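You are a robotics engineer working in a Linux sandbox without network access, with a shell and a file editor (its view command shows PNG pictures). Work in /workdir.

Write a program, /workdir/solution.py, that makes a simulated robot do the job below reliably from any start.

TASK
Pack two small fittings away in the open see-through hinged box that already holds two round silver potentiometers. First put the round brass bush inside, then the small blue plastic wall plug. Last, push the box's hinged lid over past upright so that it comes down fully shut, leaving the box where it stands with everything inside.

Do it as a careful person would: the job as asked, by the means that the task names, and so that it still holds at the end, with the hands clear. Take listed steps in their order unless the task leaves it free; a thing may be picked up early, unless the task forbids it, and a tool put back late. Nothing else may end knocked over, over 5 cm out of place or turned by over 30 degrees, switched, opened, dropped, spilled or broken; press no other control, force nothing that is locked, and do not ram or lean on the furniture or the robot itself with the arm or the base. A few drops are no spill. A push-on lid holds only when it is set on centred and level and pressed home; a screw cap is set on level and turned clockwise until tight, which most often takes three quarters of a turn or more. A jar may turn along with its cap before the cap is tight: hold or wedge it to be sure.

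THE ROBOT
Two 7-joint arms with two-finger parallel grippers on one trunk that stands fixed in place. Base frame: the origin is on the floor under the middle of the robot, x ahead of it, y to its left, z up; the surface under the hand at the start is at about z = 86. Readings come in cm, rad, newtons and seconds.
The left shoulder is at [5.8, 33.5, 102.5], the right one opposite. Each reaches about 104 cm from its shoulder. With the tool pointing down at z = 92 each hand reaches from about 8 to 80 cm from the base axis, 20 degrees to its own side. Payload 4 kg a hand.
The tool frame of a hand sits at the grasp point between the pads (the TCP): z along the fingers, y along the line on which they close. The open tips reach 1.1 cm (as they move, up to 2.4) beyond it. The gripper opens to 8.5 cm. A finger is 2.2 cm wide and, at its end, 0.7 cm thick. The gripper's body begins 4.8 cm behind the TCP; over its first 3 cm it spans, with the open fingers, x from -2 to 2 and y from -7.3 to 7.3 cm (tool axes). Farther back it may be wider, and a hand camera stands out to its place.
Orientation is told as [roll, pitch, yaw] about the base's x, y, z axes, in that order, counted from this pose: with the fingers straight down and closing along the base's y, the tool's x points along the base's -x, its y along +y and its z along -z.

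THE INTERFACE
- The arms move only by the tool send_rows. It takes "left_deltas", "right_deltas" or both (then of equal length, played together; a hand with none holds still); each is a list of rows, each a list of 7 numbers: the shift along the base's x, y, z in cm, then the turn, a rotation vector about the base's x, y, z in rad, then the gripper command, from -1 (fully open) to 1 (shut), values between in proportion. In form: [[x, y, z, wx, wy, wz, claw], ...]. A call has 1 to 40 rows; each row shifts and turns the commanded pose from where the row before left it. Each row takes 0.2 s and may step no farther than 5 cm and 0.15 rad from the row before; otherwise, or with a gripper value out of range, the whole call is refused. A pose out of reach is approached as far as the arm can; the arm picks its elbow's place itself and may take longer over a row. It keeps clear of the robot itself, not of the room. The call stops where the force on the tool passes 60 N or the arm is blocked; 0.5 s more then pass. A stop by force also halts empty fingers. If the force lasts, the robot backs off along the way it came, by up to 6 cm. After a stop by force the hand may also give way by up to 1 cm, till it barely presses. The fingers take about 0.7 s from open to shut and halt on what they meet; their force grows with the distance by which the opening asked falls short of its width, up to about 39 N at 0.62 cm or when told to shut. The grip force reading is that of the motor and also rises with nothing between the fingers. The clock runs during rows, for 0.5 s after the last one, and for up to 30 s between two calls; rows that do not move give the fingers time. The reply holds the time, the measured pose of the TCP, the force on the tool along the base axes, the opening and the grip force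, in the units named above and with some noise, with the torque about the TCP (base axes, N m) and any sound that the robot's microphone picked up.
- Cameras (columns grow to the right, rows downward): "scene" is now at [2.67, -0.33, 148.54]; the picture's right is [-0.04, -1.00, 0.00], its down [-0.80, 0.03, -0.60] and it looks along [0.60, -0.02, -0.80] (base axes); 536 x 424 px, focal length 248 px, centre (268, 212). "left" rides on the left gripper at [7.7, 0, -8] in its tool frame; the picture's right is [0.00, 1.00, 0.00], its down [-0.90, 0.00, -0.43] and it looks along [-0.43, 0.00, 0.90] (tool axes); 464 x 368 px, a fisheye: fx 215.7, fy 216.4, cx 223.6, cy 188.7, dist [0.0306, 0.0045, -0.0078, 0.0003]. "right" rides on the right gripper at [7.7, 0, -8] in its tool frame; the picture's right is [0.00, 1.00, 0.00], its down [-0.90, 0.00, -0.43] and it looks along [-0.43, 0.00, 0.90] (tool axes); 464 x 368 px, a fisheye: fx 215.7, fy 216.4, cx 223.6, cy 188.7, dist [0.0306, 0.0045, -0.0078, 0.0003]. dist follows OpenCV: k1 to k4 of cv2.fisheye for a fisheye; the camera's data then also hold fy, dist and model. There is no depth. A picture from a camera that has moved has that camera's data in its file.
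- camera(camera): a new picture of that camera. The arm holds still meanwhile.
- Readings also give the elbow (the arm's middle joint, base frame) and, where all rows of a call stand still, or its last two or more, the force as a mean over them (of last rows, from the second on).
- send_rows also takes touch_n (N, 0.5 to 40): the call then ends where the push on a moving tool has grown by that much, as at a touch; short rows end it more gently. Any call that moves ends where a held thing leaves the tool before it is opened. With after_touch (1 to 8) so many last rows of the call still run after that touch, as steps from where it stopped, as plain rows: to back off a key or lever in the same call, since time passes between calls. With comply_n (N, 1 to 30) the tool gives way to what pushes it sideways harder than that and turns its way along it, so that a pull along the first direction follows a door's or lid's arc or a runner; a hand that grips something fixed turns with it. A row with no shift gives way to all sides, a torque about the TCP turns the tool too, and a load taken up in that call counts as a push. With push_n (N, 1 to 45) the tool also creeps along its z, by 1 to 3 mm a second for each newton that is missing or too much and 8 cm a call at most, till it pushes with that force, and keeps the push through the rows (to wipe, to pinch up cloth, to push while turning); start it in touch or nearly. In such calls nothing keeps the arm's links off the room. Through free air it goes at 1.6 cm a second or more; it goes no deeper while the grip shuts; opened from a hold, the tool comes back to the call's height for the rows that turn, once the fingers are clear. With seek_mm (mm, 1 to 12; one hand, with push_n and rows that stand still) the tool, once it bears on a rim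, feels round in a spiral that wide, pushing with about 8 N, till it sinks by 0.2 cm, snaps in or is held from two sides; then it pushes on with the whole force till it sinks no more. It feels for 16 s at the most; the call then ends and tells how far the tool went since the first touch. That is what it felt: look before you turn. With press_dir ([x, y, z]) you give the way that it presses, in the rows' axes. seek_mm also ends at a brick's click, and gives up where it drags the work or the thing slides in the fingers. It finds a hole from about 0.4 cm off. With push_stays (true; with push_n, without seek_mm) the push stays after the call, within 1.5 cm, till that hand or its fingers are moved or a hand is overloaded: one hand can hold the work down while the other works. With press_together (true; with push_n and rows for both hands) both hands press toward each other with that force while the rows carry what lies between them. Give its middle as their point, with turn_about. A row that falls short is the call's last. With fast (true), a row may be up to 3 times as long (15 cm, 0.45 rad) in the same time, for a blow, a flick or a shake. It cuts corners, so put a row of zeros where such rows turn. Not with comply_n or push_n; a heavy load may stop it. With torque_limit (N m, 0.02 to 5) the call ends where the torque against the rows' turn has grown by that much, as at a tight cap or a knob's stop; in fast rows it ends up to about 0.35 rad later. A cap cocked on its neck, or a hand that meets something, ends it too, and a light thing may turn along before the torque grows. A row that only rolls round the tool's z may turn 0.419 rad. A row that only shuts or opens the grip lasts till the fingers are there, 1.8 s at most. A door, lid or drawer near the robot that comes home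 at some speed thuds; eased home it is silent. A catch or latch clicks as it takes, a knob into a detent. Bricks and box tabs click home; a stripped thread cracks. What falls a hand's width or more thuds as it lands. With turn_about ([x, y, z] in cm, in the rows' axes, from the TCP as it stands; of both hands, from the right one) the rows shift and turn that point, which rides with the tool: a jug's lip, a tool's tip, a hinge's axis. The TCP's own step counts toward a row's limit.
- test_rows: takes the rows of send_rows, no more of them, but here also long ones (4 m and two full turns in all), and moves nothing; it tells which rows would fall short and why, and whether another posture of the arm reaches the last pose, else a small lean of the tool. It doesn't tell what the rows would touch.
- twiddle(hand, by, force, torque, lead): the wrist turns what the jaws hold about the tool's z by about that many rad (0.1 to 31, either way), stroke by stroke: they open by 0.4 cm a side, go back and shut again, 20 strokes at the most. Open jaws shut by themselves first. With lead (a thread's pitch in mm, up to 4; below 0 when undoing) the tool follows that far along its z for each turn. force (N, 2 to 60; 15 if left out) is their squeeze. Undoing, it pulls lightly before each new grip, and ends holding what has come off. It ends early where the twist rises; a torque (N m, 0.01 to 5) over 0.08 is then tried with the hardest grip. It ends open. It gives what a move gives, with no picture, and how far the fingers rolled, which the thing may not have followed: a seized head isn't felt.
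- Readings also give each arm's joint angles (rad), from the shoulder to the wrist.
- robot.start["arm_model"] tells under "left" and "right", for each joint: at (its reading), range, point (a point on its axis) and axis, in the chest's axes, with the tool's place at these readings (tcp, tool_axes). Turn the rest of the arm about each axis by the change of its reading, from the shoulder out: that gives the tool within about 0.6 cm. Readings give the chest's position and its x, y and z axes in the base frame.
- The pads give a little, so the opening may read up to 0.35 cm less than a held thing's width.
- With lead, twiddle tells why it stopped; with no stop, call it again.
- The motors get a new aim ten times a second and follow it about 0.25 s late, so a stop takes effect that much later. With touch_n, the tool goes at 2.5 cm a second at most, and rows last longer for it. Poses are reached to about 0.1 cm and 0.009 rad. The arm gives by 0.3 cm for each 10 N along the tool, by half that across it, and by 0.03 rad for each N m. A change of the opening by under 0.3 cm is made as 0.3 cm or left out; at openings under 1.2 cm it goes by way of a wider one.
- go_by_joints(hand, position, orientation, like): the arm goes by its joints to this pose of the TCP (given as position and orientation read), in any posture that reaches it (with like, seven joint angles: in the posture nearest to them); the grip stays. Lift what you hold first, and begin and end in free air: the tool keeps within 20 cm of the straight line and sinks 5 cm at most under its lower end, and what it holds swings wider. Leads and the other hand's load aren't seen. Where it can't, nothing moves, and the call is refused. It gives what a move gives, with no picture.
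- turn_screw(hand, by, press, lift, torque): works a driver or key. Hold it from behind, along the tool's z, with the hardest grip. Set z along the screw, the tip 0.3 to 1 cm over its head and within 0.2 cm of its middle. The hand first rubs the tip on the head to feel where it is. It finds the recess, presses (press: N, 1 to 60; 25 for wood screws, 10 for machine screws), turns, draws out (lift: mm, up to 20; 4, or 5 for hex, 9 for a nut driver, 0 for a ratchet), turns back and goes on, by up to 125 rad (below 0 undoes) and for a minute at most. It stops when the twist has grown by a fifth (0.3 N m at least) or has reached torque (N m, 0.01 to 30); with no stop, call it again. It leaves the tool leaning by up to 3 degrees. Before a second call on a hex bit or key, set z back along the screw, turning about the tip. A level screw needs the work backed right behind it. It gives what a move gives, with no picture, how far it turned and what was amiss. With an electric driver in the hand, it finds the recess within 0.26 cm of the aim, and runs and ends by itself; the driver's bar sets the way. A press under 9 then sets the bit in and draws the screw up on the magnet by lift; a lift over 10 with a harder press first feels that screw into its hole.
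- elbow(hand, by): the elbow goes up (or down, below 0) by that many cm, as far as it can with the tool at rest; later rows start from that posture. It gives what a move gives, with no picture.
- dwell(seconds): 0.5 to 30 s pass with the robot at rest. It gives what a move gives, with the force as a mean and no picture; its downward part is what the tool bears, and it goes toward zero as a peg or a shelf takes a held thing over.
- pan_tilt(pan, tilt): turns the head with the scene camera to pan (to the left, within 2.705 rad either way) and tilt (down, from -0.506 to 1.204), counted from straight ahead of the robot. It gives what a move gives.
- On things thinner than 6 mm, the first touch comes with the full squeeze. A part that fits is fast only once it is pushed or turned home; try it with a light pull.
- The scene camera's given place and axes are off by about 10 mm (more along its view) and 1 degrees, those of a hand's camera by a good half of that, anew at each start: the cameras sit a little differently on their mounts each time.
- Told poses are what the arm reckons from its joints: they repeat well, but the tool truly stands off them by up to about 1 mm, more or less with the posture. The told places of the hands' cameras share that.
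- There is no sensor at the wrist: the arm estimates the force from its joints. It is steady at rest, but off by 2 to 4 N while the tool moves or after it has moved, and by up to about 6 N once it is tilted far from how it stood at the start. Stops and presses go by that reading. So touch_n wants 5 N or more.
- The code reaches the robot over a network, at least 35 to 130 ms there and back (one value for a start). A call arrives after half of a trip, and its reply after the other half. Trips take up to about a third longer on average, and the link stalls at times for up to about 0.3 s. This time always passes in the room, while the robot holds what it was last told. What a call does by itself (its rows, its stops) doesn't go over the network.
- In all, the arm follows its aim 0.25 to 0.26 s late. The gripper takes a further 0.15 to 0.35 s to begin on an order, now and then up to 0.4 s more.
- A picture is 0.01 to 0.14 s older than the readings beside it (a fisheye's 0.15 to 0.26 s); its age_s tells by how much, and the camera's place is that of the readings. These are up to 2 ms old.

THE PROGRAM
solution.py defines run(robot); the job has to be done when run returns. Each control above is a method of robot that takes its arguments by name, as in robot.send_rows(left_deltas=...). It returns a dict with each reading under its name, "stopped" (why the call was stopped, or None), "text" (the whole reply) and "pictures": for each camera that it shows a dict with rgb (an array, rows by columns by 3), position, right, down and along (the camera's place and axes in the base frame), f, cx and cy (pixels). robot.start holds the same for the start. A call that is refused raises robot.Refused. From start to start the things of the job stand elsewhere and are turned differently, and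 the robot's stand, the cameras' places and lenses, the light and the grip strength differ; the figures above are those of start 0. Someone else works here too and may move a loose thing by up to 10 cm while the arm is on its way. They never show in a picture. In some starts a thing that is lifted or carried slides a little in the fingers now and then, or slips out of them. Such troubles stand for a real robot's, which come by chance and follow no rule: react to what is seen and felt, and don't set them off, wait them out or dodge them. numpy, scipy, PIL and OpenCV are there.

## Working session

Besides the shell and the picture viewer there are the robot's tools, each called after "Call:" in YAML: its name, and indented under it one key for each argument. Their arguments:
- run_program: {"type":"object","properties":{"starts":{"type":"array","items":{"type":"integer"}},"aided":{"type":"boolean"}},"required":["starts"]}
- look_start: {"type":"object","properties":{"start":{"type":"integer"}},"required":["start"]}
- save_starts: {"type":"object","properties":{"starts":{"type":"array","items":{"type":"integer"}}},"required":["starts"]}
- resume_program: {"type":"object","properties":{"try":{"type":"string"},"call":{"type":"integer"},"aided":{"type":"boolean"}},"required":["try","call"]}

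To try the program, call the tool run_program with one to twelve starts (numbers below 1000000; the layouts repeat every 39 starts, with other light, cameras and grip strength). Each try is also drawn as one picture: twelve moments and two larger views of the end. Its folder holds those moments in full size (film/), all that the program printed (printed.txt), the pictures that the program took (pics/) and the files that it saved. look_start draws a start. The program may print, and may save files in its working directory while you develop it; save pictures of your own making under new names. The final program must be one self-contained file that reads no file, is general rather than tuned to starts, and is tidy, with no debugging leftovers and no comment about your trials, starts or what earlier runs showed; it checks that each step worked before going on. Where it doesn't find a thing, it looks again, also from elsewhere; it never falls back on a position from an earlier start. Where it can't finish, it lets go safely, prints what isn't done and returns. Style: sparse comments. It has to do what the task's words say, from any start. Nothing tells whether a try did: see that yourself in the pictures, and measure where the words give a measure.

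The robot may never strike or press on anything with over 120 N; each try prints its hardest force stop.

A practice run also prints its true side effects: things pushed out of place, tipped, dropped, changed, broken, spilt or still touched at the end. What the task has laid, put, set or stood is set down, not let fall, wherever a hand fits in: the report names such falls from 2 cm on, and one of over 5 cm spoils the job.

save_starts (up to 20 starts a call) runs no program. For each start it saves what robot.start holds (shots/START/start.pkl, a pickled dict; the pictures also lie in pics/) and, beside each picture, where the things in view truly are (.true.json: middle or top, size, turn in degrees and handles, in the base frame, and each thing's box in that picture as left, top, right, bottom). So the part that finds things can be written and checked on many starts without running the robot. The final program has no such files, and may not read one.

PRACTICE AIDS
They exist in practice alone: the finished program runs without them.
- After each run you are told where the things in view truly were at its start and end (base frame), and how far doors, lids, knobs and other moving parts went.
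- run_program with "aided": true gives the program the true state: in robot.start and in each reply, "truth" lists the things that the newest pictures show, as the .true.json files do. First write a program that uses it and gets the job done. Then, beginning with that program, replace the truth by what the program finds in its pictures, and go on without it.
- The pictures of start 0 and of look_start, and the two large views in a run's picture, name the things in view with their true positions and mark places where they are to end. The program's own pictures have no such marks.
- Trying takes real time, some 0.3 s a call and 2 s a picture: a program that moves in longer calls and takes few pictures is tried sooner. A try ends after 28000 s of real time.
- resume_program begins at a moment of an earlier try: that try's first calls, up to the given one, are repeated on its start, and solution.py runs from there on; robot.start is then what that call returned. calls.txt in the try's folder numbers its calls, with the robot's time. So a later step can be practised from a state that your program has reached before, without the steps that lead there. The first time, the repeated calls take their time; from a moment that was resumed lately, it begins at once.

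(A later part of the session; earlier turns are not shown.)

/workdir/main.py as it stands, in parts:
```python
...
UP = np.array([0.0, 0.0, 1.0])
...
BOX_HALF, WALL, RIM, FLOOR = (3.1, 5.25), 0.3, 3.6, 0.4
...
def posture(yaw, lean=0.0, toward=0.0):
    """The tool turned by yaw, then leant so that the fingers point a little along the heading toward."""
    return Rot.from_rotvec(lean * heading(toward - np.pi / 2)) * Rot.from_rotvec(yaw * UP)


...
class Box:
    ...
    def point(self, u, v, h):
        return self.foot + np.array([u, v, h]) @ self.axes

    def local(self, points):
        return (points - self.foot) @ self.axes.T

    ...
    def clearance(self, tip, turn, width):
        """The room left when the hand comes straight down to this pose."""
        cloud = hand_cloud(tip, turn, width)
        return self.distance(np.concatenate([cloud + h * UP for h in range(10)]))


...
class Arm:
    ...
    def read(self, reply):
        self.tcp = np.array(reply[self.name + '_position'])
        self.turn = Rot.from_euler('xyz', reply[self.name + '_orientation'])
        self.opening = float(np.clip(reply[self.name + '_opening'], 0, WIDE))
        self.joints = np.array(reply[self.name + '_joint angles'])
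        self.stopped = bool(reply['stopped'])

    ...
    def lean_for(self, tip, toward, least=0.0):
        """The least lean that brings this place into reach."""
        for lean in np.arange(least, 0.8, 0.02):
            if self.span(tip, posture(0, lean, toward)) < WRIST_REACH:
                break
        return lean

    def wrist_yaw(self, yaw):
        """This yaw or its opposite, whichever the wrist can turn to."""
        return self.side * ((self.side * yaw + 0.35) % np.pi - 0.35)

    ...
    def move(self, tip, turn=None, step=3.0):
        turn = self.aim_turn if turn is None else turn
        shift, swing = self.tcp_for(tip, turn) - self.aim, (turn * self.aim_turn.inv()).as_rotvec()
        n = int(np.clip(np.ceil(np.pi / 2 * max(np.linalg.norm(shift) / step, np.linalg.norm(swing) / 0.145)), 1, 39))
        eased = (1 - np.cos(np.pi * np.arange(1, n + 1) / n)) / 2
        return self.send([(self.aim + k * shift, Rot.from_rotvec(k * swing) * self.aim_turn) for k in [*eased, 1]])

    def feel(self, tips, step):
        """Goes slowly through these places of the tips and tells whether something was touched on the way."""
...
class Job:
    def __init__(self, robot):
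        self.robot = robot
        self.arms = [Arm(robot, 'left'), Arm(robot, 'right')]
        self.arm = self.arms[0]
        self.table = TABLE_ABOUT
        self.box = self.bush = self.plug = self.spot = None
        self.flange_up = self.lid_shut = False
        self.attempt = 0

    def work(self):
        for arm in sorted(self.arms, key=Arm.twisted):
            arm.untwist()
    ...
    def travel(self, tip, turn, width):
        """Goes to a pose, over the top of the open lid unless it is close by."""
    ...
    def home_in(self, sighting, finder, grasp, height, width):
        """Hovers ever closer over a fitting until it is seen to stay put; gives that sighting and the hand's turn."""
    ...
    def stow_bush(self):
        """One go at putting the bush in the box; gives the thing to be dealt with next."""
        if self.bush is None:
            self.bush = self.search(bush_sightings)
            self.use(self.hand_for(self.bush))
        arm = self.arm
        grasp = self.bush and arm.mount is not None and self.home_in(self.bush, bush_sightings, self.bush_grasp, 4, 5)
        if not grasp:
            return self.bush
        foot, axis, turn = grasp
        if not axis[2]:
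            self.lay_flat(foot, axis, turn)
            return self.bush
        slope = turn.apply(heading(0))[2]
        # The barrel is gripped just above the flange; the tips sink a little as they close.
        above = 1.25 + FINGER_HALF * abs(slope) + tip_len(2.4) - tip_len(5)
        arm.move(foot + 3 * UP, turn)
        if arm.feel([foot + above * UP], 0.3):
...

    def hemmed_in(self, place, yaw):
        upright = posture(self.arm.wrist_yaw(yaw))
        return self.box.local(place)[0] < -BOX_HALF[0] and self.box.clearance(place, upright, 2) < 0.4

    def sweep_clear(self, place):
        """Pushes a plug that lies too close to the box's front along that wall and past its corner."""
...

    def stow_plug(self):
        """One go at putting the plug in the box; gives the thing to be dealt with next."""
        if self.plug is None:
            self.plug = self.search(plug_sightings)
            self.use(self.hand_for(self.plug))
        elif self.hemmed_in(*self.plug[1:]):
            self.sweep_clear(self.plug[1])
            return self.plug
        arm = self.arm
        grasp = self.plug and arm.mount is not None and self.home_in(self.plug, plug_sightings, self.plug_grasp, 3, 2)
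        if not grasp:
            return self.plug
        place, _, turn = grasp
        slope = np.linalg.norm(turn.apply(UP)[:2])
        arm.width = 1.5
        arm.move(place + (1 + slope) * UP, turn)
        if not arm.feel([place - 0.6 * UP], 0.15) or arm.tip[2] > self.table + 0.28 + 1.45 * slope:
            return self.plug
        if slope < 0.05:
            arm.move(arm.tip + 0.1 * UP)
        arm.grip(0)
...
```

Call:
run_program:
  starts: [23,24,26,28,29,27]
  aided: true

```text
start 23: the program ran to its end; ended at 282 s after 142 calls; force stops 0; side effects: none; picture: runs/013_start23/film.png
truly, at the start (base frame, cm): brass guide bush middle [51.0, 13.0, 86.9], turned -90.0 degrees; clear parts box middle [52.0, -2.0, 87.8], turned -90.0 degrees; blue wall plug middle [49.0, -18.3, 86.2], turned -90.0 degrees; clear box lid middle [56.8, -2.0, 92.5], turned to 120.0 degrees (shut 0.0, open 120.0); volume potentiometer middle [52.0, 1.2, 87.3], turned -90.0 degrees; tester switch middle [63.9, 14.6, 88.0], turned to -12.0 degrees (shut -12.0, open 12.0); volume potentiometer middle [52.0, -5.1, 87.3], turned -74.0 degrees; router switch middle [68.6, -3.0, 98.9], turned to -12.0 degrees (shut -12.0, open 12.0); tape hook middle [44.3, 40.2, 87.2], slid to -0.0 (shut 0.0, open 4.5); router battery middle [72.5, -3.0, 105.0], turned -90.0 degrees; coil tester middle [69.0, 19.0, 88.1], turned -90.0 degrees; mahogany chip middle [65.0, 29.0, 86.5], turned -75.0 degrees; cream spare pickup middle [69.5, 10.5, 87.0], turned 2.0 degrees; small tape measure middle [46.5, 43.4, 87.3], turned -90.0 degrees; white spare pickup middle [69.5, 6.5, 87.0], turned -3.0 degrees; router motor middle [72.5, -3.0, 96.1], slid to -0.0 (shut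 0.0, open 2.2)
truly, at the end (base frame, cm): brass guide bush middle [50.8, -2.0, 87.3], turned -122.0 degrees; clear parts box middle [51.9, -2.0, 87.8], turned -90.0 degrees; blue wall plug middle [51.2, -1.9, 88.4], turned -90.0 degrees; clear box lid middle [51.8, -2.0, 89.8], turned to -0.0 degrees (shut 0.0, open 120.0); small tape measure middle [46.5, 43.4, 87.3], turned -90.0 degrees; long clamp handle middle [30.3, 67.7, 101.5], turned to -100.0 degrees (shut -540.0, open 1440.0); vice jaw middle [32.1, 47.0, 81.2], slid to -0.0 (shut 0.0, open 10.0); tapered maple offcut middle [60.6, 52.0, 86.3], turned -90.0 degrees; long clamp head middle [31.1, 67.0, 94.7], slid to 0.0 (shut -4.0, open 3.9); mahogany chip middle [65.0, 29.0, 86.5], turned -75.0 degrees; maple chip middle [62.5, -54.0, 86.5], turned -71.0 degrees; black marker pen middle [64.7, 53.1, 86.7], turned -91.0 degrees; vice handle middle [32.0, 46.2, 76.7], turned to -0.0 degrees (shut 0.0, open 4500.0); maple brace middle [69.2, -43.0, 86.9], turned -90.0 degrees; long clamp jaw middle [29.6, 68.1, 91.1], slid to -0.05 (shut -0.3, open 0.8); mahogany brace middle [69.7, -48.5, 86.9], turned -90.0 degrees
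truly, parts that move: clear box lid turns from 0 (shut) to 120 (open) degrees: 120 at the start, -0 to 120 on the way, -0 at the end; tester switch turns from -12 (shut) to 12 (open) degrees: -12 at the start, -12 to -12 on the way, -12 at the end; router switch turns from -12 (shut) to 12 (open) degrees: -12 at the start, -12 to -12 on the way, -12 at the end; tape hook slides from 0 (shut) to 45 (open) mm: -0 at the start, -0 to -0 on the way, -0 at the end; router motor slides from 0 (shut) to 22 (open) mm: -0 at the start, -0 to -0 on the way, -0 at the end; vice jaw slides from 0 (shut) to 100 (open) mm: -0 at the start, -0 to -0 on the way, -0 at the end; long clamp head slides from -40 (shut) to 39 (open) mm: 0 at the start, 0 to 0 on the way, 0 at the end; vice handle turns from 0 (shut) to 4500 (open) degrees: -0 at the start, -0 to -0 on the way, -0 at the end
...........................................................................................................................................................................................................................................................................................................................................................................................................................................................................................................................................................................................................................................................................................................................................................................................................................................................................................................................................................................................................................................................................................................................................................................................................................................................................................................................................................................................................................................................................................................................................................................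........................................................................................................................................................................................................................................................................................................................................................................................................................................................................................................................................................................................................................................................................................................................................................................................................................................................................................................................................................................................................................

start 24: the program ran to its end; ended at 528 s after 228 calls; force stops 0; side effects: none; picture: runs/013_start24/film.png
truly, at the start (base frame, cm): brass guide bush middle [66.0, 18.0, 86.9], turned -90.0 degrees; clear parts box middle [67.0, 3.0, 87.8], turned -90.0 degrees; blue wall plug middle [64.0, -13.3, 86.2], turned -90.0 degrees; clear box lid middle [71.8, 3.0, 92.5], turned to 120.0 degrees (shut 0.0, open 120.0); tape hook middle [59.3, 45.2, 87.2], slid to -0.0 (shut 0.0, open 4.5); volume potentiometer middle [67.0, 6.2, 87.3], turned -90.0 degrees; small tape measure middle [61.5, 48.4, 87.3], turned -90.0 degrees; volume potentiometer middle [67.0, -0.1, 87.3], turned -74.0 degrees; vice jaw middle [47.1, 52.0, 81.2], slid to -0.0 (shut 0.0, open 10.0)
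truly, at the end (base frame, cm): brass guide bush middle [68.2, 2.9, 87.3], turned -89.0 degrees; clear parts box middle [67.1, 3.0, 87.8], turned -90.0 degrees; blue wall plug middle [60.7, 3.3, 86.2], turned -96.0 degrees; clear box lid middle [71.8, 3.0, 92.5], turned to 120.0 degrees (shut 0.0, open 120.0); small tape measure middle [61.5, 48.4, 87.3], turned -90.0 degrees; vice jaw middle [47.1, 52.0, 81.2], slid to -0.0 (shut 0.0, open 10.0); long clamp handle middle [45.4, 72.7, 101.5], turned to -100.0 degrees (shut -540.0, open 1440.0); long clamp head middle [46.1, 72.0, 94.7], slid to 0.0 (shut -4.0, open 3.9); vice handle middle [47.0, 51.2, 76.7], turned to -0.0 degrees (shut 0.0, open 4500.0); long clamp jaw middle [44.6, 73.0, 91.1], slid to -0.05 (shut -0.3, open 0.8)
truly, parts that move: clear box lid turns from 0 (shut) to 120 (open) degrees: 120 at the start, 120 to 120 on the way, 120 at the end; tape hook slides from 0 (shut) to 45 (open) mm: -0 at the start, -0 to -0 on the way, -0 at the end; vice jaw slides from 0 (shut) to 100 (open) mm: -0 at the start, -0 to -0 on the way, -0 at the end; long clamp handle turns from -540 (shut) to 1440 (open) degrees: -100 at the start, -100 to -100 on the way, -100 at the end; long clamp head slides from -40 (shut) to 39 (open) mm: 0 at the start, 0 to 0 on the way, 0 at the end; vice handle turns from 0 (shut) to 4500 (open) degrees: -0 at the start, -0 to -0 on the way, -0 at the end; long clamp jaw slides from -3 (shut) to 8 (open) mm: -0.5 at the start, -0.5 to -0.5 on the way, -0.5 at the end; tester switch turns from -12 (shut) to 12 (open) degrees: -12 at the start, -12 to -12 on the way, -12 at the end
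................................................................................................................................................................................................................................................................................................................................................................................................................................................................................................................................................................................................................................................................................................................................................................................................................................................................................................................................................................................................................................................................................................................................................................................................................................................................................................................................................................................................................................................................................................................................................................................................................................................................................................................................................................................................................................................................................................................................................................................................................................................................................................................................................................................................................................................................................................................................................................................................................................................................................................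...................................................................................................

start 26: the program ran to its end; ended at 265 s after 136 calls; force stops 0; side effects: none; picture: runs/013_start26/film.png
truly, at the start (base frame, cm): brass guide bush middle [61.0, 18.0, 86.9], turned -90.0 degrees; clear parts box middle [62.0, 3.0, 87.8], turned -90.0 degrees; blue wall plug middle [59.0, -13.3, 86.2], turned -90.0 degrees; clear box lid middle [66.8, 3.0, 92.5], turned to 120.0 degrees (shut 0.0, open 120.0); volume potentiometer middle [62.0, -0.1, 87.3], turned -74.0 degrees; volume potentiometer middle [62.0, 6.2, 87.3], turned -90.0 degrees
truly, at the end (base frame, cm): brass guide bush middle [60.3, 2.9, 87.3], turned -109.0 degrees; clear parts box middle [61.3, 3.0, 87.8], turned -91.0 degrees; blue wall plug middle [60.8, 3.1, 88.4], turned 88.0 degrees; clear box lid middle [61.2, 3.0, 89.8], turned to -0.0 degrees (shut 0.0, open 120.0); small tape measure middle [56.5, 48.4, 87.3], turned -90.0 degrees; vice jaw middle [42.1, 52.0, 81.2], slid to -0.0 (shut 0.0, open 10.0); vice handle middle [42.0, 51.2, 76.7], turned to -0.0 degrees (shut 0.0, open 4500.0); maple chip middle [72.5, -49.0, 86.5], turned -71.0 degrees; mahogany chip middle [75.0, 34.0, 86.5], turned -75.0 degrees; tapered maple offcut middle [70.6, 57.0, 86.3], turned -90.0 degrees; tester switch middle [73.9, 19.6, 88.0], turned to -12.0 degrees (shut -12.0, open 12.0)
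truly, parts that move: clear box lid turns from 0 (shut) to 120 (open) degrees: 120 at the start, -0 to 120 on the way, -0 at the end; tape hook slides from 0 (shut) to 45 (open) mm: -0 at the start, -0 to -0 on the way, -0 at the end; vice jaw slides from 0 (shut) to 100 (open) mm: -0 at the start, -0 to -0 on the way, -0 at the end; long clamp handle turns from -540 (shut) to 1440 (open) degrees: -100 at the start, -100 to -100 on the way, -100 at the end; long clamp head slides from -40 (shut) to 39 (open) mm: 0 at the start, 0 to 0 on the way, 0 at the end; vice handle turns from 0 (shut) to 4500 (open) degrees: -0 at the start, -0 to -0 on the way, -0 at the end; long clamp jaw slides from -3 (shut) to 8 (open) mm: -0.5 at the start, -0.5 to -0.5 on the way, -0.5 at the end; tester switch turns from -12 (shut) to 12 (open) degrees: -12 at the start, -12 to -12 on the way, -12 at the end
......................................................................................................................................................................................................................................................................................................................................................................................................................................................................................................................................................................................................................................................................................................................................................................................................................................................................................................................................................................................................................................................................................................................................................................................................................................................................................................................................................................................................................................................................................................................................................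.............................................................................................................................................................................................................................................................................................................................................................................................................................................................................................................................................................................................................................................................................................................................................................................................................................................................................................................................................................................................................................................

start 28: the program ran to its end; ended at 337 s after 177 calls; force stops 0; side effects: none; picture: runs/013_start28/film.png
truly, at the start (base frame, cm): brass guide bush middle [56.0, 13.0, 86.9], turned -90.0 degrees; clear parts box middle [57.0, -2.0, 87.8], turned -90.0 degrees; blue wall plug middle [54.0, -18.3, 86.2], turned -90.0 degrees; clear box lid middle [61.8, -2.0, 92.5], turned to 120.0 degrees (shut 0.0, open 120.0); volume potentiometer middle [57.0, 1.2, 87.3], turned -90.0 degrees; volume potentiometer middle [57.0, -5.1, 87.3], turned -74.0 degrees; tester switch middle [68.9, 14.6, 88.0], turned to -12.0 degrees (shut -12.0, open 12.0); router switch middle [73.6, -3.0, 98.9], turned to -12.0 degrees (shut -12.0, open 12.0); tape hook middle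 [49.3, 40.2, 87.2], slid to -0.0 (shut 0.0, open 4.5); router battery middle [77.5, -3.0, 105.0], turned -90.0 degrees; coil tester middle [74.0, 19.0, 88.1], turned -90.0 degrees; cream spare pickup middle [74.5, 10.5, 87.0], turned 2.0 degrees; white spare pickup middle [74.5, 6.5, 87.0], turned -3.0 degrees; mahogany chip middle [70.0, 29.0, 86.5], turned -75.0 degrees; small tape measure middle [51.5, 43.4, 87.3], turned -90.0 degrees; router motor middle [77.5, -3.0, 96.1], slid to -0.0 (shut 0.0, open 2.2)
truly, at the end (base frame, cm): brass guide bush middle [55.8, -2.0, 87.3], turned 8.0 degrees; clear parts box middle [56.7, -2.0, 87.8], turned -91.0 degrees; blue wall plug middle [56.0, -2.0, 88.4], turned -91.0 degrees; clear box lid middle [56.6, -2.0, 89.8], turned to -0.0 degrees (shut 0.0, open 120.0); small tape measure middle [51.5, 43.4, 87.3], turned -90.0 degrees; vice jaw middle [37.1, 47.0, 81.2], slid to -0.0 (shut 0.0, open 10.0); vice handle middle [37.0, 46.2, 76.7], turned to -0.0 degrees (shut 0.0, open 4500.0); tapered maple offcut middle [65.6, 52.0, 86.3], turned -90.0 degrees; maple chip middle [67.5, -54.0, 86.5], turned -71.0 degrees; mahogany chip middle [70.0, 29.0, 86.5], turned -75.0 degrees; black marker pen middle [69.7, 53.1, 86.7], turned -91.0 degrees; maple brace middle [74.2, -43.0, 86.9], turned -90.0 degrees; thin maple offcut middle [60.9, 66.6, 86.2], turned -90.0 degrees; mahogany brace middle [74.7, -48.5, 86.9], turned -90.0 degrees; beige wood middle [76.0, -27.4, 89.1], slid to 0.0 (shut 0.0, open 1.2); maple heel block middle [72.0, -57.0, 87.5], turned -90.0 degrees
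truly, parts that move: clear box lid turns from 0 (shut) to 120 (open) degrees: 120 at the start, -0 to 120 on the way, -0 at the end; tester switch turns from -12 (shut) to 12 (open) degrees: -12 at the start, -12 to -12 on the way, -12 at the end; router switch turns from -12 (shut) to 12 (open) degrees: -12 at the start, -12 to -12 on the way, -12 at the end; tape hook slides from 0 (shut) to 45 (open) mm: -0 at the start, -0 to -0 on the way, -0 at the end; router motor slides from 0 (shut) to 22 (open) mm: -0 at the start, -0 to -0 on the way, -0 at the end; vice jaw slides from 0 (shut) to 100 (open) mm: -0 at the start, -0 to -0 on the way, -0 at the end; vice handle turns from 0 (shut) to 4500 (open) degrees: -0 at the start, -0 to -0 on the way, -0 at the end; long clamp jaw slides from -3 (shut) to 8 (open) mm: -0.5 at the start, -0.5 to -0.5 on the way, -0.5 at the end
..................................................................................................................................................................................................................................................................................................................................................................................................................................................................................................................................................................................................................................................................................................................................................................................................................................................................................................................................................................................................................................................................................................................................................................................................................................................................................................................................................................................................................................................................................................................................................................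.................................................................................................................................................................................................................................................................................................................................................................................................................................................................................................................................................................................................................................................................................................................................................................................................................................................................................................................................................................................................................................

start 29: the program ran to its end; ended at 500 s after 220 calls; force stops 0; side effects: none; picture: runs/013_start29/film.png
truly, at the start (base frame, cm): brass guide bush middle [61.0, 18.0, 86.9], turned -90.0 degrees; clear parts box middle [62.0, 3.0, 87.8], turned -90.0 degrees; blue wall plug middle [59.0, -13.3, 86.2], turned -90.0 degrees; clear box lid middle [66.8, 3.0, 92.5], turned to 120.0 degrees (shut 0.0, open 120.0); volume potentiometer middle [62.0, 6.2, 87.3], turned -90.0 degrees; volume potentiometer middle [62.0, -0.1, 87.3], turned -74.0 degrees; tester switch middle [73.9, 19.6, 88.0], turned to -12.0 degrees (shut -12.0, open 12.0); tape hook middle [54.3, 45.2, 87.2], slid to -0.0 (shut 0.0, open 4.5); router switch middle [78.6, 2.0, 98.9], turned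 to -12.0 degrees (shut -12.0, open 12.0); small tape measure middle [56.5, 48.4, 87.3], turned -90.0 degrees; router battery middle [82.5, 2.0, 105.0], turned -90.0 degrees; coil tester middle [79.0, 24.0, 88.1], turned -90.0 degrees; cream spare pickup middle [79.5, 15.5, 87.0], turned 2.0 degrees; mahogany chip middle [75.0, 34.0, 86.5], turned -75.0 degrees; white spare pickup middle [79.5, 11.5, 87.0], turned -3.0 degrees; router motor middle [82.5, 2.0, 96.1], slid to -0.0 (shut 0.0, open 2.2)
truly, at the end (base frame, cm): brass guide bush middle [61.0, 2.4, 88.1], turned -92.0 degrees; clear parts box middle [62.1, 3.0, 87.8], turned -90.0 degrees; blue wall plug middle [55.9, 2.0, 86.2], turned -84.0 degrees; clear box lid middle [66.8, 3.0, 92.5], turned to 120.0 degrees (shut 0.0, open 120.0); small tape measure middle [56.5, 48.4, 87.3], turned -90.0 degrees; vice jaw middle [42.1, 52.0, 81.2], slid to -0.0 (shut 0.0, open 10.0); vice handle middle [42.0, 51.2, 76.7], turned to -0.0 degrees (shut 0.0, open 4500.0); maple chip middle [72.5, -49.0, 86.5], turned -71.0 degrees; mahogany chip middle [75.0, 34.0, 86.5], turned -75.0 degrees; tapered maple offcut middle [70.6, 57.0, 86.3], turned -90.0 degrees; tester switch middle [73.9, 19.6, 88.0], turned to -12.0 degrees (shut -12.0, open 12.0)
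truly, parts that move: clear box lid turns from 0 (shut) to 120 (open) degrees: 120 at the start, 120 to 120 on the way, 120 at the end; tester switch turns from -12 (shut) to 12 (open) degrees: -12 at the start, -12 to -12 on the way, -12 at the end; tape hook slides from 0 (shut) to 45 (open) mm: -0 at the start, -0 to -0 on the way, -0 at the end; router switch turns from -12 (shut) to 12 (open) degrees: -12 at the start, -12 to -12 on the way, -12 at the end; router motor slides from 0 (shut) to 22 (open) mm: -0 at the start, -0 to -0 on the way, -0 at the end; vice jaw slides from 0 (shut) to 100 (open) mm: -0 at the start, -0 to -0 on the way, -0 at the end; long clamp head slides from -40 (shut) to 39 (open) mm: 0 at the start, 0 to 0 on the way, 0 at the end; vice handle turns from 0 (shut) to 4500 (open) degrees: -0 at the start, -0 to -0 on the way, -0 at the end
.........................................................................................................................................................................................................................................................................................................................................................................................................................................................................................................................................................................................................................................................................................................................................................................................................................................................................................................................................................................................................................................................................................................................................................................................................................................................................................................................................................................................................................................................................................................................................................................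..........................................................................................................................................................................................................................................................................................................................................................................................................................................................................................................................................................................................................................................................................................................................................................................................................................................................................................................................................................................................................................

start 27: the program ran to its end; ended at 303 s after 155 calls; force stops 0; side effects: none; picture: runs/013_start27/film.png
truly, at the start (base frame, cm): brass guide bush middle [56.0, 18.0, 86.9], turned -90.0 degrees; clear parts box middle [57.0, 3.0, 87.8], turned -90.0 degrees; blue wall plug middle [54.0, -13.3, 86.2], turned -90.0 degrees; clear box lid middle [61.8, 3.0, 92.5], turned to 120.0 degrees (shut 0.0, open 120.0); volume potentiometer middle [57.0, -0.1, 87.3], turned -74.0 degrees; volume potentiometer middle [57.0, 6.2, 87.3], turned -90.0 degrees; router switch middle [73.6, 2.0, 98.9], turned to -12.0 degrees (shut -12.0, open 12.0); router battery middle [77.5, 2.0, 105.0], turned -90.0 degrees; ash practice blank middle [76.0, -20.0, 87.9], turned -90.0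 degrees; router motor middle [77.5, 2.0, 96.1], slid to -0.0 (shut 0.0, open 2.2)
truly, at the end (base frame, cm): brass guide bush middle [57.8, 3.2, 87.3], turned -55.0 degrees; clear parts box middle [57.1, 3.0, 87.8], turned -90.0 degrees; blue wall plug middle [58.0, 3.3, 88.4], turned -89.0 degrees; clear box lid middle [57.0, 3.0, 89.8], turned to -0.0 degrees (shut 0.0, open 120.0); tape hook middle [49.3, 45.2, 87.2], slid to -0.0 (shut 0.0, open 4.5); small tape measure middle [51.5, 48.4, 87.3], turned -90.0 degrees; vice jaw middle [37.1, 52.0, 81.2], slid to -0.0 (shut 0.0, open 10.0); long clamp handle middle [35.4, 72.7, 101.5], turned to -100.0 degrees (shut -540.0, open 1440.0); maple chip middle [67.5, -49.0, 86.5], turned -71.0 degrees; long clamp head middle [36.1, 72.0, 94.7], slid to 0.0 (shut -4.0, open 3.9); vice handle middle [37.0, 51.2, 76.7], turned to -0.0 degrees (shut 0.0, open 4500.0); mahogany chip middle [70.0, 34.0, 86.5], turned -75.0 degrees; tapered maple offcut middle [65.6, 57.0, 86.3], turned -90.0 degrees; long clamp jaw middle [34.6, 73.0, 91.1], slid to -0.05 (shut -0.3, open 0.8); tester switch middle [68.9, 19.6, 88.0], turned to -12.0 degrees (shut -12.0, open 12.0); maple brace middle [74.2, -38.0, 86.9], turned -90.0 degrees
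truly, parts that move: clear box lid turns from 0 (shut) to 120 (open) degrees: 120 at the start, -0 to 120 on the way, -0 at the end; router switch turns from -12 (shut) to 12 (open) degrees: -12 at the start, -12 to -12 on the way, -12 at the end; router motor slides from 0 (shut) to 22 (open) mm: -0 at the start, -0 to -0 on the way, -0 at the end; tape hook slides from 0 (shut) to 45 (open) mm: -0 at the start, -0 to -0 on the way, -0 at the end; vice jaw slides from 0 (shut) to 100 (open) mm: -0 at the start, -0 to -0 on the way, -0 at the end; long clamp handle turns from -540 (shut) to 1440 (open) degrees: -100 at the start, -100 to -100 on the way, -100 at the end; long clamp head slides from -40 (shut) to 39 (open) mm: 0 at the start, 0 to 0 on the way, 0 at the end; vice handle turns from 0 (shut) to 4500 (open) degrees: -0 at the start, -0 to -0 on the way, -0 at the end
................................................................................................................................................................................................................................................................................................................................................................................................................................................................................................................................................................................................................................................................................................................................................................................................................................................................................................................................................................................................................................................................................................................................................................................................................................................................................................................................................................................................................................................................................................................................................................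...................................................................................................................................................................................................................................................................................................................................................................................................................................................................................................................................................................................................................................................................................................................................................................................................................................................................................................................................................................................................................................
```

```bash
cd /workdir && python ev.py 013 | cut -c1-1100
```

```text
013_start23 Il t0.00 t0.03 H grip:bush(1.22,2.5) DROP bush -3.78 C- Il H grip:bush(1.31,3.5) C feel:bush(1.72,3.5) Ir H feel:plug(-0.01,1.5) grip:plug(0.12,0.4) DROP plug -3.43 C- Ir feel:sweep_clear(-0.00,0.0) Ir H feel:plug(0.00,1.5) grip:plug(0.11,0.4) C feel:plug(2.35,0.4) Ir L3.98 Ir OK
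      bush 0:[51.0, 13.0, 86.9] 8:[44.6, -1.7, 86.9]t180 15:[51.0, -2.0, 87.3]t180
      plug 0:[49.0, -18.3, 86.2] 20:[48.1, -1.5, 86.2]t180 23:[47.8, 6.4, 86.2]t180 29:[51.2, -1.9, 88.4]t180
013_start24 Il t0.00 t0.03 H grip:bush(1.23,2.5) DROP bush -1.79 C- Il H- Ir H feel:plug(0.00,1.5) grip:plug(0.13,0.5) DROP plug -4.09 C- Ir feel:sweep_clear(0.09,0.0) move:rise!SHORT(11.19,0.0) Il feel:sweep_clear(0.01,0.0) Il feel:sweep_clear(0.01,0.0) Il feel:sweep_clear(-0.00,0.0) Il feel:sweep_clear(-0.00,0.0) Il feel:sweep_clear(-0.00,0.0) Il feel:sweep_clear(0.01,0.0) Il feel:sweep_clear(0.01,0.0) Il feel:sweep_clear(-0.00,0.0) Il feel:sweep_clear(-0.00,0.0) Il feel:sweep_clear(0.02,0.0) Il Stopped: no try got it in. Not done: the wall plug is not in the box, the lid is not sh
      plug 0:[64.0, -13.3, 86.2] 12:[55.2, -11.6, 86.2] 19:[60.7, 3.3, 86.2]t90
013_start26 Il t-0.00 tnan H grip:bush(1.19,2.5) DROP bush -3.94 C- Il H grip:bush(1.28,3.3) C feel:bush(1.69,3.3) Ir H feel:plug(-0.06,1.5) grip:plug(0.04,0.5) DROP plug -3.2 C- Ir H feel:plug(-0.08,1.4) grip:plug(0.02,0.5) w-0.00/1.4 C feel:plug!SHORT(2.30,0.5) move:release!SHORT(7.77,0.8) Il L3.98 w0.44/2.1 Il OK
      bush 0:[61.0, 18.0, 86.9] 8:[55.5, 2.9, 86.9]t180 18:[60.6, 2.9, 87.3]t180
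      plug 0:[59.0, -13.3, 86.2] 23:[45.7, 5.5, 86.2]t90 29:[60.8, 3.1, 88.4]t90
       box 0:[62.0, 3.0, 87.8] 29:[61.3, 3.0, 87.8]
013_start27 Il t0.00 t0.03 H grip:bush(1.15,2.5) move:mv(4.59,0.0) C- Il H grip:bush(1.25,2.4) DROP bush -3.06 C- Il move:travel!SHORT(11.86,2.0) H- Ir H feel:plug(0.00,1.5) grip:plug(0.14,0.4) move:mv(2.33,0.0) C- Ir H feel:plug(0.00,1.5) grip:plug(0.13,0.4) DROP plug -3.44 C- Ir H feel:plug(0.00,1.5) grip:plug(0.11,0.4) w-0.00/1.5 C feel:plug(2.37,0.4) Il L3.95 w0.52/2.4 Il OK
      bush 0:[56.0, 18.0, 86.9] 8:[50.5, 9.4, 86.9] 14:[54.0, 3.0, 90.5] 29:[58.2, 3.1, 87.3]t180
      plug 0:[54.0, -13.3, 86.2] 18:[59.8, -20.0, 86.2] 24:[58.2, -17.7, 86.2] 29:[47.8, 3.1, 86.2] 35:[58.0, 3.3, 88.4]
013_start28 w0.49/2.1 Il tnan tnan H grip:bush(1.23,2.5) move:mv(3.41,0.0) C- Il H- w0.49/2.0 Il H grip:bush(1.18,2.4) move:mv(5.00,0.0) C- Il H grip:bush(1.23,2.5) DROP bush -3.35 C- Ir H grip:bush(1.31,3.4) C feel:bush(1.72,3.4) Ir H feel:plug(-0.03,1.5) grip:plug(0.09,0.4) DROP plug -3.81 C- Ir H feel:plug(-0.01,1.5) grip:plug(0.12,0.5) C feel:plug(2.36,0.5) Ir L3.97 Ir OK
      bush 0:[56.0, 13.0, 86.9] 8:[50.9, 7.6, 86.9] 12:[57.9, 7.0, 86.9] 13:[59.1, 7.0, 86.9] 19:[50.2, 1.0, 86.9] 25:[50.2, -2.0, 86.9]t180 32:[56.1, -2.0, 87.3]t180
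      plug 0:[54.0, -18.3, 86.2] 37:[45.8, -1.6, 86.2]t90 43:[56.0, -2.0, 88.4]t90
013_start29 Il t0.01 tnan H grip:bush(1.16,2.5) DROP bush -3.0 C- Il H- move:rise!SHORT(10.77,2.0) Ir H feel:plug(-0.03,1.5) grip:plug(0.11,0.5) move:mv(4.81,0.0) C- Ir feel:sweep_clear(0.88,0.0) Il feel:sweep_clear(-0.01,0.0) Il feel:sweep_clear(-0.00,0.0) Il feel:sweep_clear(-0.02,0.0) Il feel:sweep_clear(-0.02,0.0) Il feel:sweep_clear(-0.01,0.0) Il feel:sweep_clear(-0.02,0.0) Il feel:sweep_clear(-0.00,0.0) Il feel:sweep_clear(-0.01,0.0) Il feel:sweep_clear(-0.00,0.0) Il feel:sweep_clear(-0.01,0.0) Il Stopped: no try got it in. Not done: the wall plug is not in the box, the lid is not sh
      bush 0:[61.0, 18.0, 86.9] 8:[59.0, 3.0, 90.5] 21:[61.0, 2.4, 88.1]t90
      plug 0:[59.0, -13.3, 86.2] 12:[62.7, -6.8, 86.2] 13:[63.3, -5.7, 86.2] 18:[56.1, 2.1, 86.2]
```

```bash
cd /workdir && python - <<'EOF'
s=open('main.py').read()
def rep(a,b,n=1):
    global s
    assert s.count(a)==n,(a,s.count(a))
    s=s.replace(a,b)
rep('''        elif self.hemmed_in(*self.plug[1:]):
            self.sweep_clear(self.plug[1])
            return self.plug
        arm = self.arm
        grasp = self.plug and arm.mount is not None and self.home_in(self.plug, plug_sightings, self.plug_grasp, 3, 2)
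        if not grasp:
            return self.plug
''','''        arm = self.arm
        if self.plug is None or arm.mount is None:
            return self.plug
        grasp = self.home_in(self.plug, plug_sightings, self.plug_grasp, 3, 2)
        if grasp is None:
            self.sweep_clear(*self.plug[1:])
            return self.plug
''')
rep('''        grasp = self.bush and arm.mount is not None and self.home_in(self.bush, bush_sightings, self.bush_grasp, 4, 5)
        if not grasp:
            return self.bush
''','''        if self.bush is None or arm.mount is None:
            return self.bush
        grasp = self.home_in(self.bush, bush_sightings, self.bush_grasp, 4, 5)
        if grasp is None:
            return self.bush
''')
i=s.index("    def hemmed_in("); j=s.index("    def stow_plug(")
s=s[:i]+'''    def sweep_clear(self, place, yaw):
        """Pushes a plug that lies too close to the box's front along that wall and past its corner."""
        arm, box = self.arm, self.box
        u, v, _ = box.local(place)
        if u > -BOX_HALF[0] or box.clearance(place, posture(arm.wrist_yaw(yaw)), 2) > 0.5:
            return
        way = np.copysign(1, v)
        start, end = (box.point(min(u, -BOX_HALF[0] - 1.45), k * way, 0) for k in (abs(v) - 3.8, BOX_HALF[1] + 2))
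        turn = posture(arm.wrist_yaw(box.yaw), max(arm.lean_for(p + 2 * UP, box.yaw) for p in (start, end)), box.yaw)
        if self.travel(start + 1.2 * UP, turn, 0) and arm.feel([start - 0.6 * UP], 0.15):
            arm.move(arm.tip + 0.1 * UP)
            arm.move(arm.tip + end - start, step=0.6)
            arm.move(arm.tip - 0.5 * way * box.axes[1])

'''+s[j:]
open('main.py','w').write(s)
EOF
awk 'length>120{print FILENAME": "FNR}' main.py; python -c "import main"; cat main.py dbg.py > solution.py; for r in 23 26 29; do echo == $r; sed -n 28,44p runs/012_start$r/calls.txt | cut -c1-150; grep -n "DROP" -A3 runs/012_start$r/printed.txt | cut -c1-200; done
```

```text
== 23
28 58.1 s camera
29 59.7 s send_rows
30 60.9 s send_rows
31 63.1 s send_rows
32 65.5 s send_rows
33 66.9 s send_rows
34 68.2 s send_rows
35 69.5 s send_rows
36 71.0 s send_rows
37 73.0 s dwell
38 75.0 s send_rows
39 76.9 s send_rows
40 77.0 s camera
41 79.8 s send_rows
42 79.9 s camera
43 83.9 s send_rows
44 84.0 s camera
12:DROP bush -3.78
13-[8] carry False 
14-[8] stow_bush (0.80 [51.   12.97 85.91]) 
15-[11] fit_box (Box[52.01 -2.01 85.98] 0.0 [0.74 0.79 0.79 0.84]) 
== 26
28 57.7 s camera
29 59.8 s send_rows
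30 61.0 s send_rows
31 63.2 s send_rows
32 65.6 s send_rows
33 67.0 s send_rows
34 68.2 s send_rows
35 69.5 s send_rows
36 70.8 s send_rows
37 73.0 s dwell
38 75.0 s send_rows
39 76.8 s send_rows
40 76.9 s camera
41 79.7 s send_rows
42 79.8 s camera
43 83.9 s send_rows
44 84.0 s camera
12:DROP bush -3.94
13-[8] carry False 
14-[8] stow_bush (0.78 [60.87 17.95 85.92]) 
15-[11] fit_box (Box[61.92  2.96 85.95] 0.0 [0.68 0.68 0.69 0.75]) 
== 29
28 57.2 s camera
29 59.3 s send_rows
30 60.5 s send_rows
31 62.6 s send_rows
32 65.0 s send_rows
33 66.4 s send_rows
34 67.6 s send_rows
35 69.0 s send_rows
36 70.3 s send_rows
37 72.4 s dwell
38 74.4 s send_rows
39 76.2 s send_rows
40 76.2 s camera
41 79.0 s send_rows
42 79.1 s camera
43 83.1 s send_rows
44 83.2 s camera
12:DROP bush -3.94
13-[8] carry False 
14-[8] stow_bush (0.70 [60.98 18.03 85.88]) 
15-[11] fit_box (Box[62.08  2.97 85.98] 0.0 [0.64 0.66 0.69 0.77]) 
```

Call:
resume_program:
  try: "012_start23"
  call: 38
  aided: true

```text
start 23: the program ran to its end; ended at 154 s after 33 calls; force stops 0; side effects: none; picture: runs/014_start23/film.png
truly, at the start (base frame, cm): brass guide bush middle [51.0, 13.0, 86.9], turned -90.0 degrees; clear parts box middle [52.0, -2.0, 87.8], turned -90.0 degrees; blue wall plug middle [49.0, -18.3, 86.2], turned -90.0 degrees; clear box lid middle [56.8, -2.0, 92.5], turned to 120.0 degrees (shut 0.0, open 120.0); volume potentiometer middle [52.0, 1.2, 87.3], turned -90.0 degrees; tester switch middle [63.9, 14.6, 88.0], turned to -12.0 degrees (shut -12.0, open 12.0); volume potentiometer middle [52.0, -5.1, 87.3], turned -74.0 degrees; router switch middle [68.6, -3.0, 98.9], turned to -12.0 degrees (shut -12.0, open 12.0); tape hook middle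 [44.3, 40.2, 87.2], slid to -0.0 (shut 0.0, open 4.5); router battery middle [72.5, -3.0, 105.0], turned -90.0 degrees; coil tester middle [69.0, 19.0, 88.1], turned -90.0 degrees; mahogany chip middle [65.0, 29.0, 86.5], turned -75.0 degrees; cream spare pickup middle [69.5, 10.5, 87.0], turned 2.0 degrees; small tape measure middle [46.5, 43.4, 87.3], turned -90.0 degrees; white spare pickup middle [69.5, 6.5, 87.0], turned -3.0 degrees; router motor middle [72.5, -3.0, 96.1], slid to -0.0 (shut 0.0, open 2.2)
truly, at the end (base frame, cm): brass guide bush middle [47.3, -1.7, 87.7], turned -89.0 degrees; clear parts box middle [52.0, -2.0, 87.8], turned -90.0 degrees; blue wall plug middle [49.0, -18.3, 86.2], turned -90.0 degrees; clear box lid middle [56.8, -2.0, 92.5], turned to 120.0 degrees (shut 0.0, open 120.0); tape hook middle [44.3, 40.2, 87.2], slid to -0.0 (shut 0.0, open 4.5); small tape measure middle [46.5, 43.4, 87.3], turned -90.0 degrees; long clamp handle middle [30.3, 67.7, 101.5], turned to -100.0 degrees (shut -540.0, open 1440.0); vice jaw middle [32.1, 47.0, 81.2], slid to -0.0 (shut 0.0, open 10.0); long clamp head middle [31.1, 67.0, 94.7], slid to 0.0 (shut -4.0, open 3.9); tapered maple offcut middle [60.6, 52.0, 86.3], turned -90.0 degrees; maple chip middle [62.5, -54.0, 86.5], turned -71.0 degrees; mahogany chip middle [65.0, 29.0, 86.5], turned -75.0 degrees; maple brace middle [69.2, -43.0, 86.9], turned -90.0 degrees; vice handle middle [32.0, 46.2, 76.7], turned to -0.0 degrees (shut 0.0, open 4500.0); black marker pen middle [64.7, 53.1, 86.7], turned -91.0 degrees; long clamp jaw middle [29.6, 68.1, 91.1], slid to -0.05 (shut -0.3, open 0.8)
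truly, parts that move: clear box lid turns from 0 (shut) to 120 (open) degrees: 120 at the start, 120 to 120 on the way, 120 at the end; tester switch turns from -12 (shut) to 12 (open) degrees: -12 at the start, -12 to -12 on the way, -12 at the end; router switch turns from -12 (shut) to 12 (open) degrees: -12 at the start, -12 to -12 on the way, -12 at the end; tape hook slides from 0 (shut) to 45 (open) mm: -0 at the start, -0 to -0 on the way, -0 at the end; router motor slides from 0 (shut) to 22 (open) mm: -0 at the start, -0 to -0 on the way, -0 at the end; vice jaw slides from 0 (shut) to 100 (open) mm: -0 at the start, -0 to -0 on the way, -0 at the end; long clamp head slides from -40 (shut) to 39 (open) mm: 0 at the start, 0 to 0 on the way, 0 at the end; vice handle turns from 0 (shut) to 4500 (open) degrees: -0 at the start, -0 to -0 on the way, -0 at the end
.........................................................................................................................................................................................................................................................................................................................................................................................................................................................................................................................................................................................................................................................................................................................................................................................................................................................................................................................................................................................................................................................................................................................................................................................................................................................................................................................................................................................................................................................................................................................................................................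..........................................................................................................................................................................................................................................................................................................................................................................................................................................................................................................................................................................................................................................................................................................................................................................................................................................................................................................................................................................................................................
```

Call:
resume_program:
  try: "012_start26"
  call: 38
  aided: true

```text
start 26: the program ran to its end; ended at 154 s after 33 calls; force stops 0; side effects: none; picture: runs/015_start26/film.png
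truly, at the start (base frame, cm): brass guide bush middle [61.0, 18.0, 86.9], turned -90.0 degrees; clear parts box middle [62.0, 3.0, 87.8], turned -90.0 degrees; blue wall plug middle [59.0, -13.3, 86.2], turned -90.0 degrees; clear box lid middle [66.8, 3.0, 92.5], turned to 120.0 degrees (shut 0.0, open 120.0); volume potentiometer middle [62.0, -0.1, 87.3], turned -74.0 degrees; volume potentiometer middle [62.0, 6.2, 87.3], turned -90.0 degrees
truly, at the end (base frame, cm): brass guide bush middle [57.3, 3.4, 87.7], turned -88.0 degrees; clear parts box middle [62.0, 3.0, 87.8], turned -90.0 degrees; blue wall plug middle [59.0, -13.3, 86.2], turned -90.0 degrees; clear box lid middle [66.8, 3.0, 92.5], turned to 120.0 degrees (shut 0.0, open 120.0); tape hook middle [54.3, 45.2, 87.2], slid to -0.0 (shut 0.0, open 4.5); small tape measure middle [56.5, 48.4, 87.3], turned -90.0 degrees; vice jaw middle [42.1, 52.0, 81.2], slid to -0.0 (shut 0.0, open 10.0); vice handle middle [42.0, 51.2, 76.7], turned to -0.0 degrees (shut 0.0, open 4500.0); long clamp jaw middle [39.6, 73.0, 91.1], slid to -0.05 (shut -0.3, open 0.8); maple chip middle [72.5, -49.0, 86.5], turned -71.0 degrees; mahogany chip middle [75.0, 34.0, 86.5], turned -75.0 degrees; tapered maple offcut middle [70.6, 57.0, 86.3], turned -90.0 degrees; tester switch middle [73.9, 19.6, 88.0], turned to -12.0 degrees (shut -12.0, open 12.0)
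truly, parts that move: clear box lid turns from 0 (shut) to 120 (open) degrees: 120 at the start, 120 to 120 on the way, 120 at the end; tape hook slides from 0 (shut) to 45 (open) mm: -0 at the start, -0 to -0 on the way, -0 at the end; vice jaw slides from 0 (shut) to 100 (open) mm: -0 at the start, -0 to -0 on the way, -0 at the end; long clamp handle turns from -540 (shut) to 1440 (open) degrees: -100 at the start, -100 to -100 on the way, -100 at the end; long clamp head slides from -40 (shut) to 39 (open) mm: 0 at the start, 0 to 0 on the way, 0 at the end; vice handle turns from 0 (shut) to 4500 (open) degrees: -0 at the start, -0 to -0 on the way, -0 at the end; long clamp jaw slides from -3 (shut) to 8 (open) mm: -0.5 at the start, -0.5 to -0.5 on the way, -0.5 at the end; tester switch turns from -12 (shut) to 12 (open) degrees: -12 at the start, -12 to -12 on the way, -12 at the end
....................................................................................................................................................................................................................................................................................................................................................................................................................................................................................................................................................................................................................................................................................................................................................................................................................................................................................................................................................................................................................................................................................................................................................................................................................................................................................................................................................................................................................................................................................................................................................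...............................................................................................................................................................................................................................................................................................................................................................................................................................................................................................................................................................................................................................................................................................................................................................................................................................................................................................................................................................................................................................................
```

Call:
resume_program:
  try: "012_start29"
  call: 38
  aided: true

```text
start 29: the program ran to its end; ended at 153 s after 33 calls; force stops 0; side effects: none; picture: runs/016_start29/film.png
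truly, at the start (base frame, cm): brass guide bush middle [61.0, 18.0, 86.9], turned -90.0 degrees; clear parts box middle [62.0, 3.0, 87.8], turned -90.0 degrees; blue wall plug middle [59.0, -13.3, 86.2], turned -90.0 degrees; clear box lid middle [66.8, 3.0, 92.5], turned to 120.0 degrees (shut 0.0, open 120.0); volume potentiometer middle [62.0, 6.2, 87.3], turned -90.0 degrees; volume potentiometer middle [62.0, -0.1, 87.3], turned -74.0 degrees; tester switch middle [73.9, 19.6, 88.0], turned to -12.0 degrees (shut -12.0, open 12.0); tape hook middle [54.3, 45.2, 87.2], slid to -0.0 (shut 0.0, open 4.5); router switch middle [78.6, 2.0, 98.9], turned to -12.0 degrees (shut -12.0, open 12.0); small tape measure middle [56.5, 48.4, 87.3], turned -90.0 degrees; router battery middle [82.5, 2.0, 105.0], turned -90.0 degrees; coil tester middle [79.0, 24.0, 88.1], turned -90.0 degrees; cream spare pickup middle [79.5, 15.5, 87.0], turned 2.0 degrees; mahogany chip middle [75.0, 34.0, 86.5], turned -75.0 degrees; white spare pickup middle [79.5, 11.5, 87.0], turned -3.0 degrees; router motor middle [82.5, 2.0, 96.1], slid to -0.0 (shut 0.0, open 2.2)
truly, at the end (base frame, cm): brass guide bush middle [57.3, 3.5, 87.7], turned -89.0 degrees; clear parts box middle [62.0, 3.0, 87.8], turned -90.0 degrees; blue wall plug middle [59.0, -13.3, 86.2], turned -90.0 degrees; clear box lid middle [66.8, 3.0, 92.5], turned to 120.0 degrees (shut 0.0, open 120.0); tape hook middle [54.3, 45.2, 87.2], slid to -0.0 (shut 0.0, open 4.5); small tape measure middle [56.5, 48.4, 87.3], turned -90.0 degrees; vice jaw middle [42.1, 52.0, 81.2], slid to -0.0 (shut 0.0, open 10.0); vice handle middle [42.0, 51.2, 76.7], turned to -0.0 degrees (shut 0.0, open 4500.0); maple chip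 middle [72.5, -49.0, 86.5], turned -71.0 degrees; mahogany chip middle [75.0, 34.0, 86.5], turned -75.0 degrees; tapered maple offcut middle [70.6, 57.0, 86.3], turned -90.0 degrees; tester switch middle [73.9, 19.6, 88.0], turned to -12.0 degrees (shut -12.0, open 12.0)
truly, parts that move: clear box lid turns from 0 (shut) to 120 (open) degrees: 120 at the start, 120 to 120 on the way, 120 at the end; tester switch turns from -12 (shut) to 12 (open) degrees: -12 at the start, -12 to -12 on the way, -12 at the end; tape hook slides from 0 (shut) to 45 (open) mm: -0 at the start, -0 to -0 on the way, -0 at the end; router switch turns from -12 (shut) to 12 (open) degrees: -12 at the start, -12 to -12 on the way, -12 at the end; router motor slides from 0 (shut) to 22 (open) mm: -0 at the start, -0 to -0 on the way, -0 at the end; vice jaw slides from 0 (shut) to 100 (open) mm: -0 at the start, -0 to -0 on the way, -0 at the end; long clamp head slides from -40 (shut) to 39 (open) mm: 0 at the start, 0 to 0 on the way, 0 at the end; vice handle turns from 0 (shut) to 4500 (open) degrees: -0 at the start, -0 to -0 on the way, -0 at the end
........................................................................................................................................................................................................................................................................................................................................................................................................................................................................................................................................................................................................................................................................................................................................................................................................................................................................................................................................................................................................................................................................................................................................................................................................................................................................................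...........................................................................................................................................................................................................................................................................................................................................................................................................................................................................................................................................................................................................................................................................................................................................................................................................................................................................................................................................................................................................................................................................................................................................................................................................................................................................................................
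```

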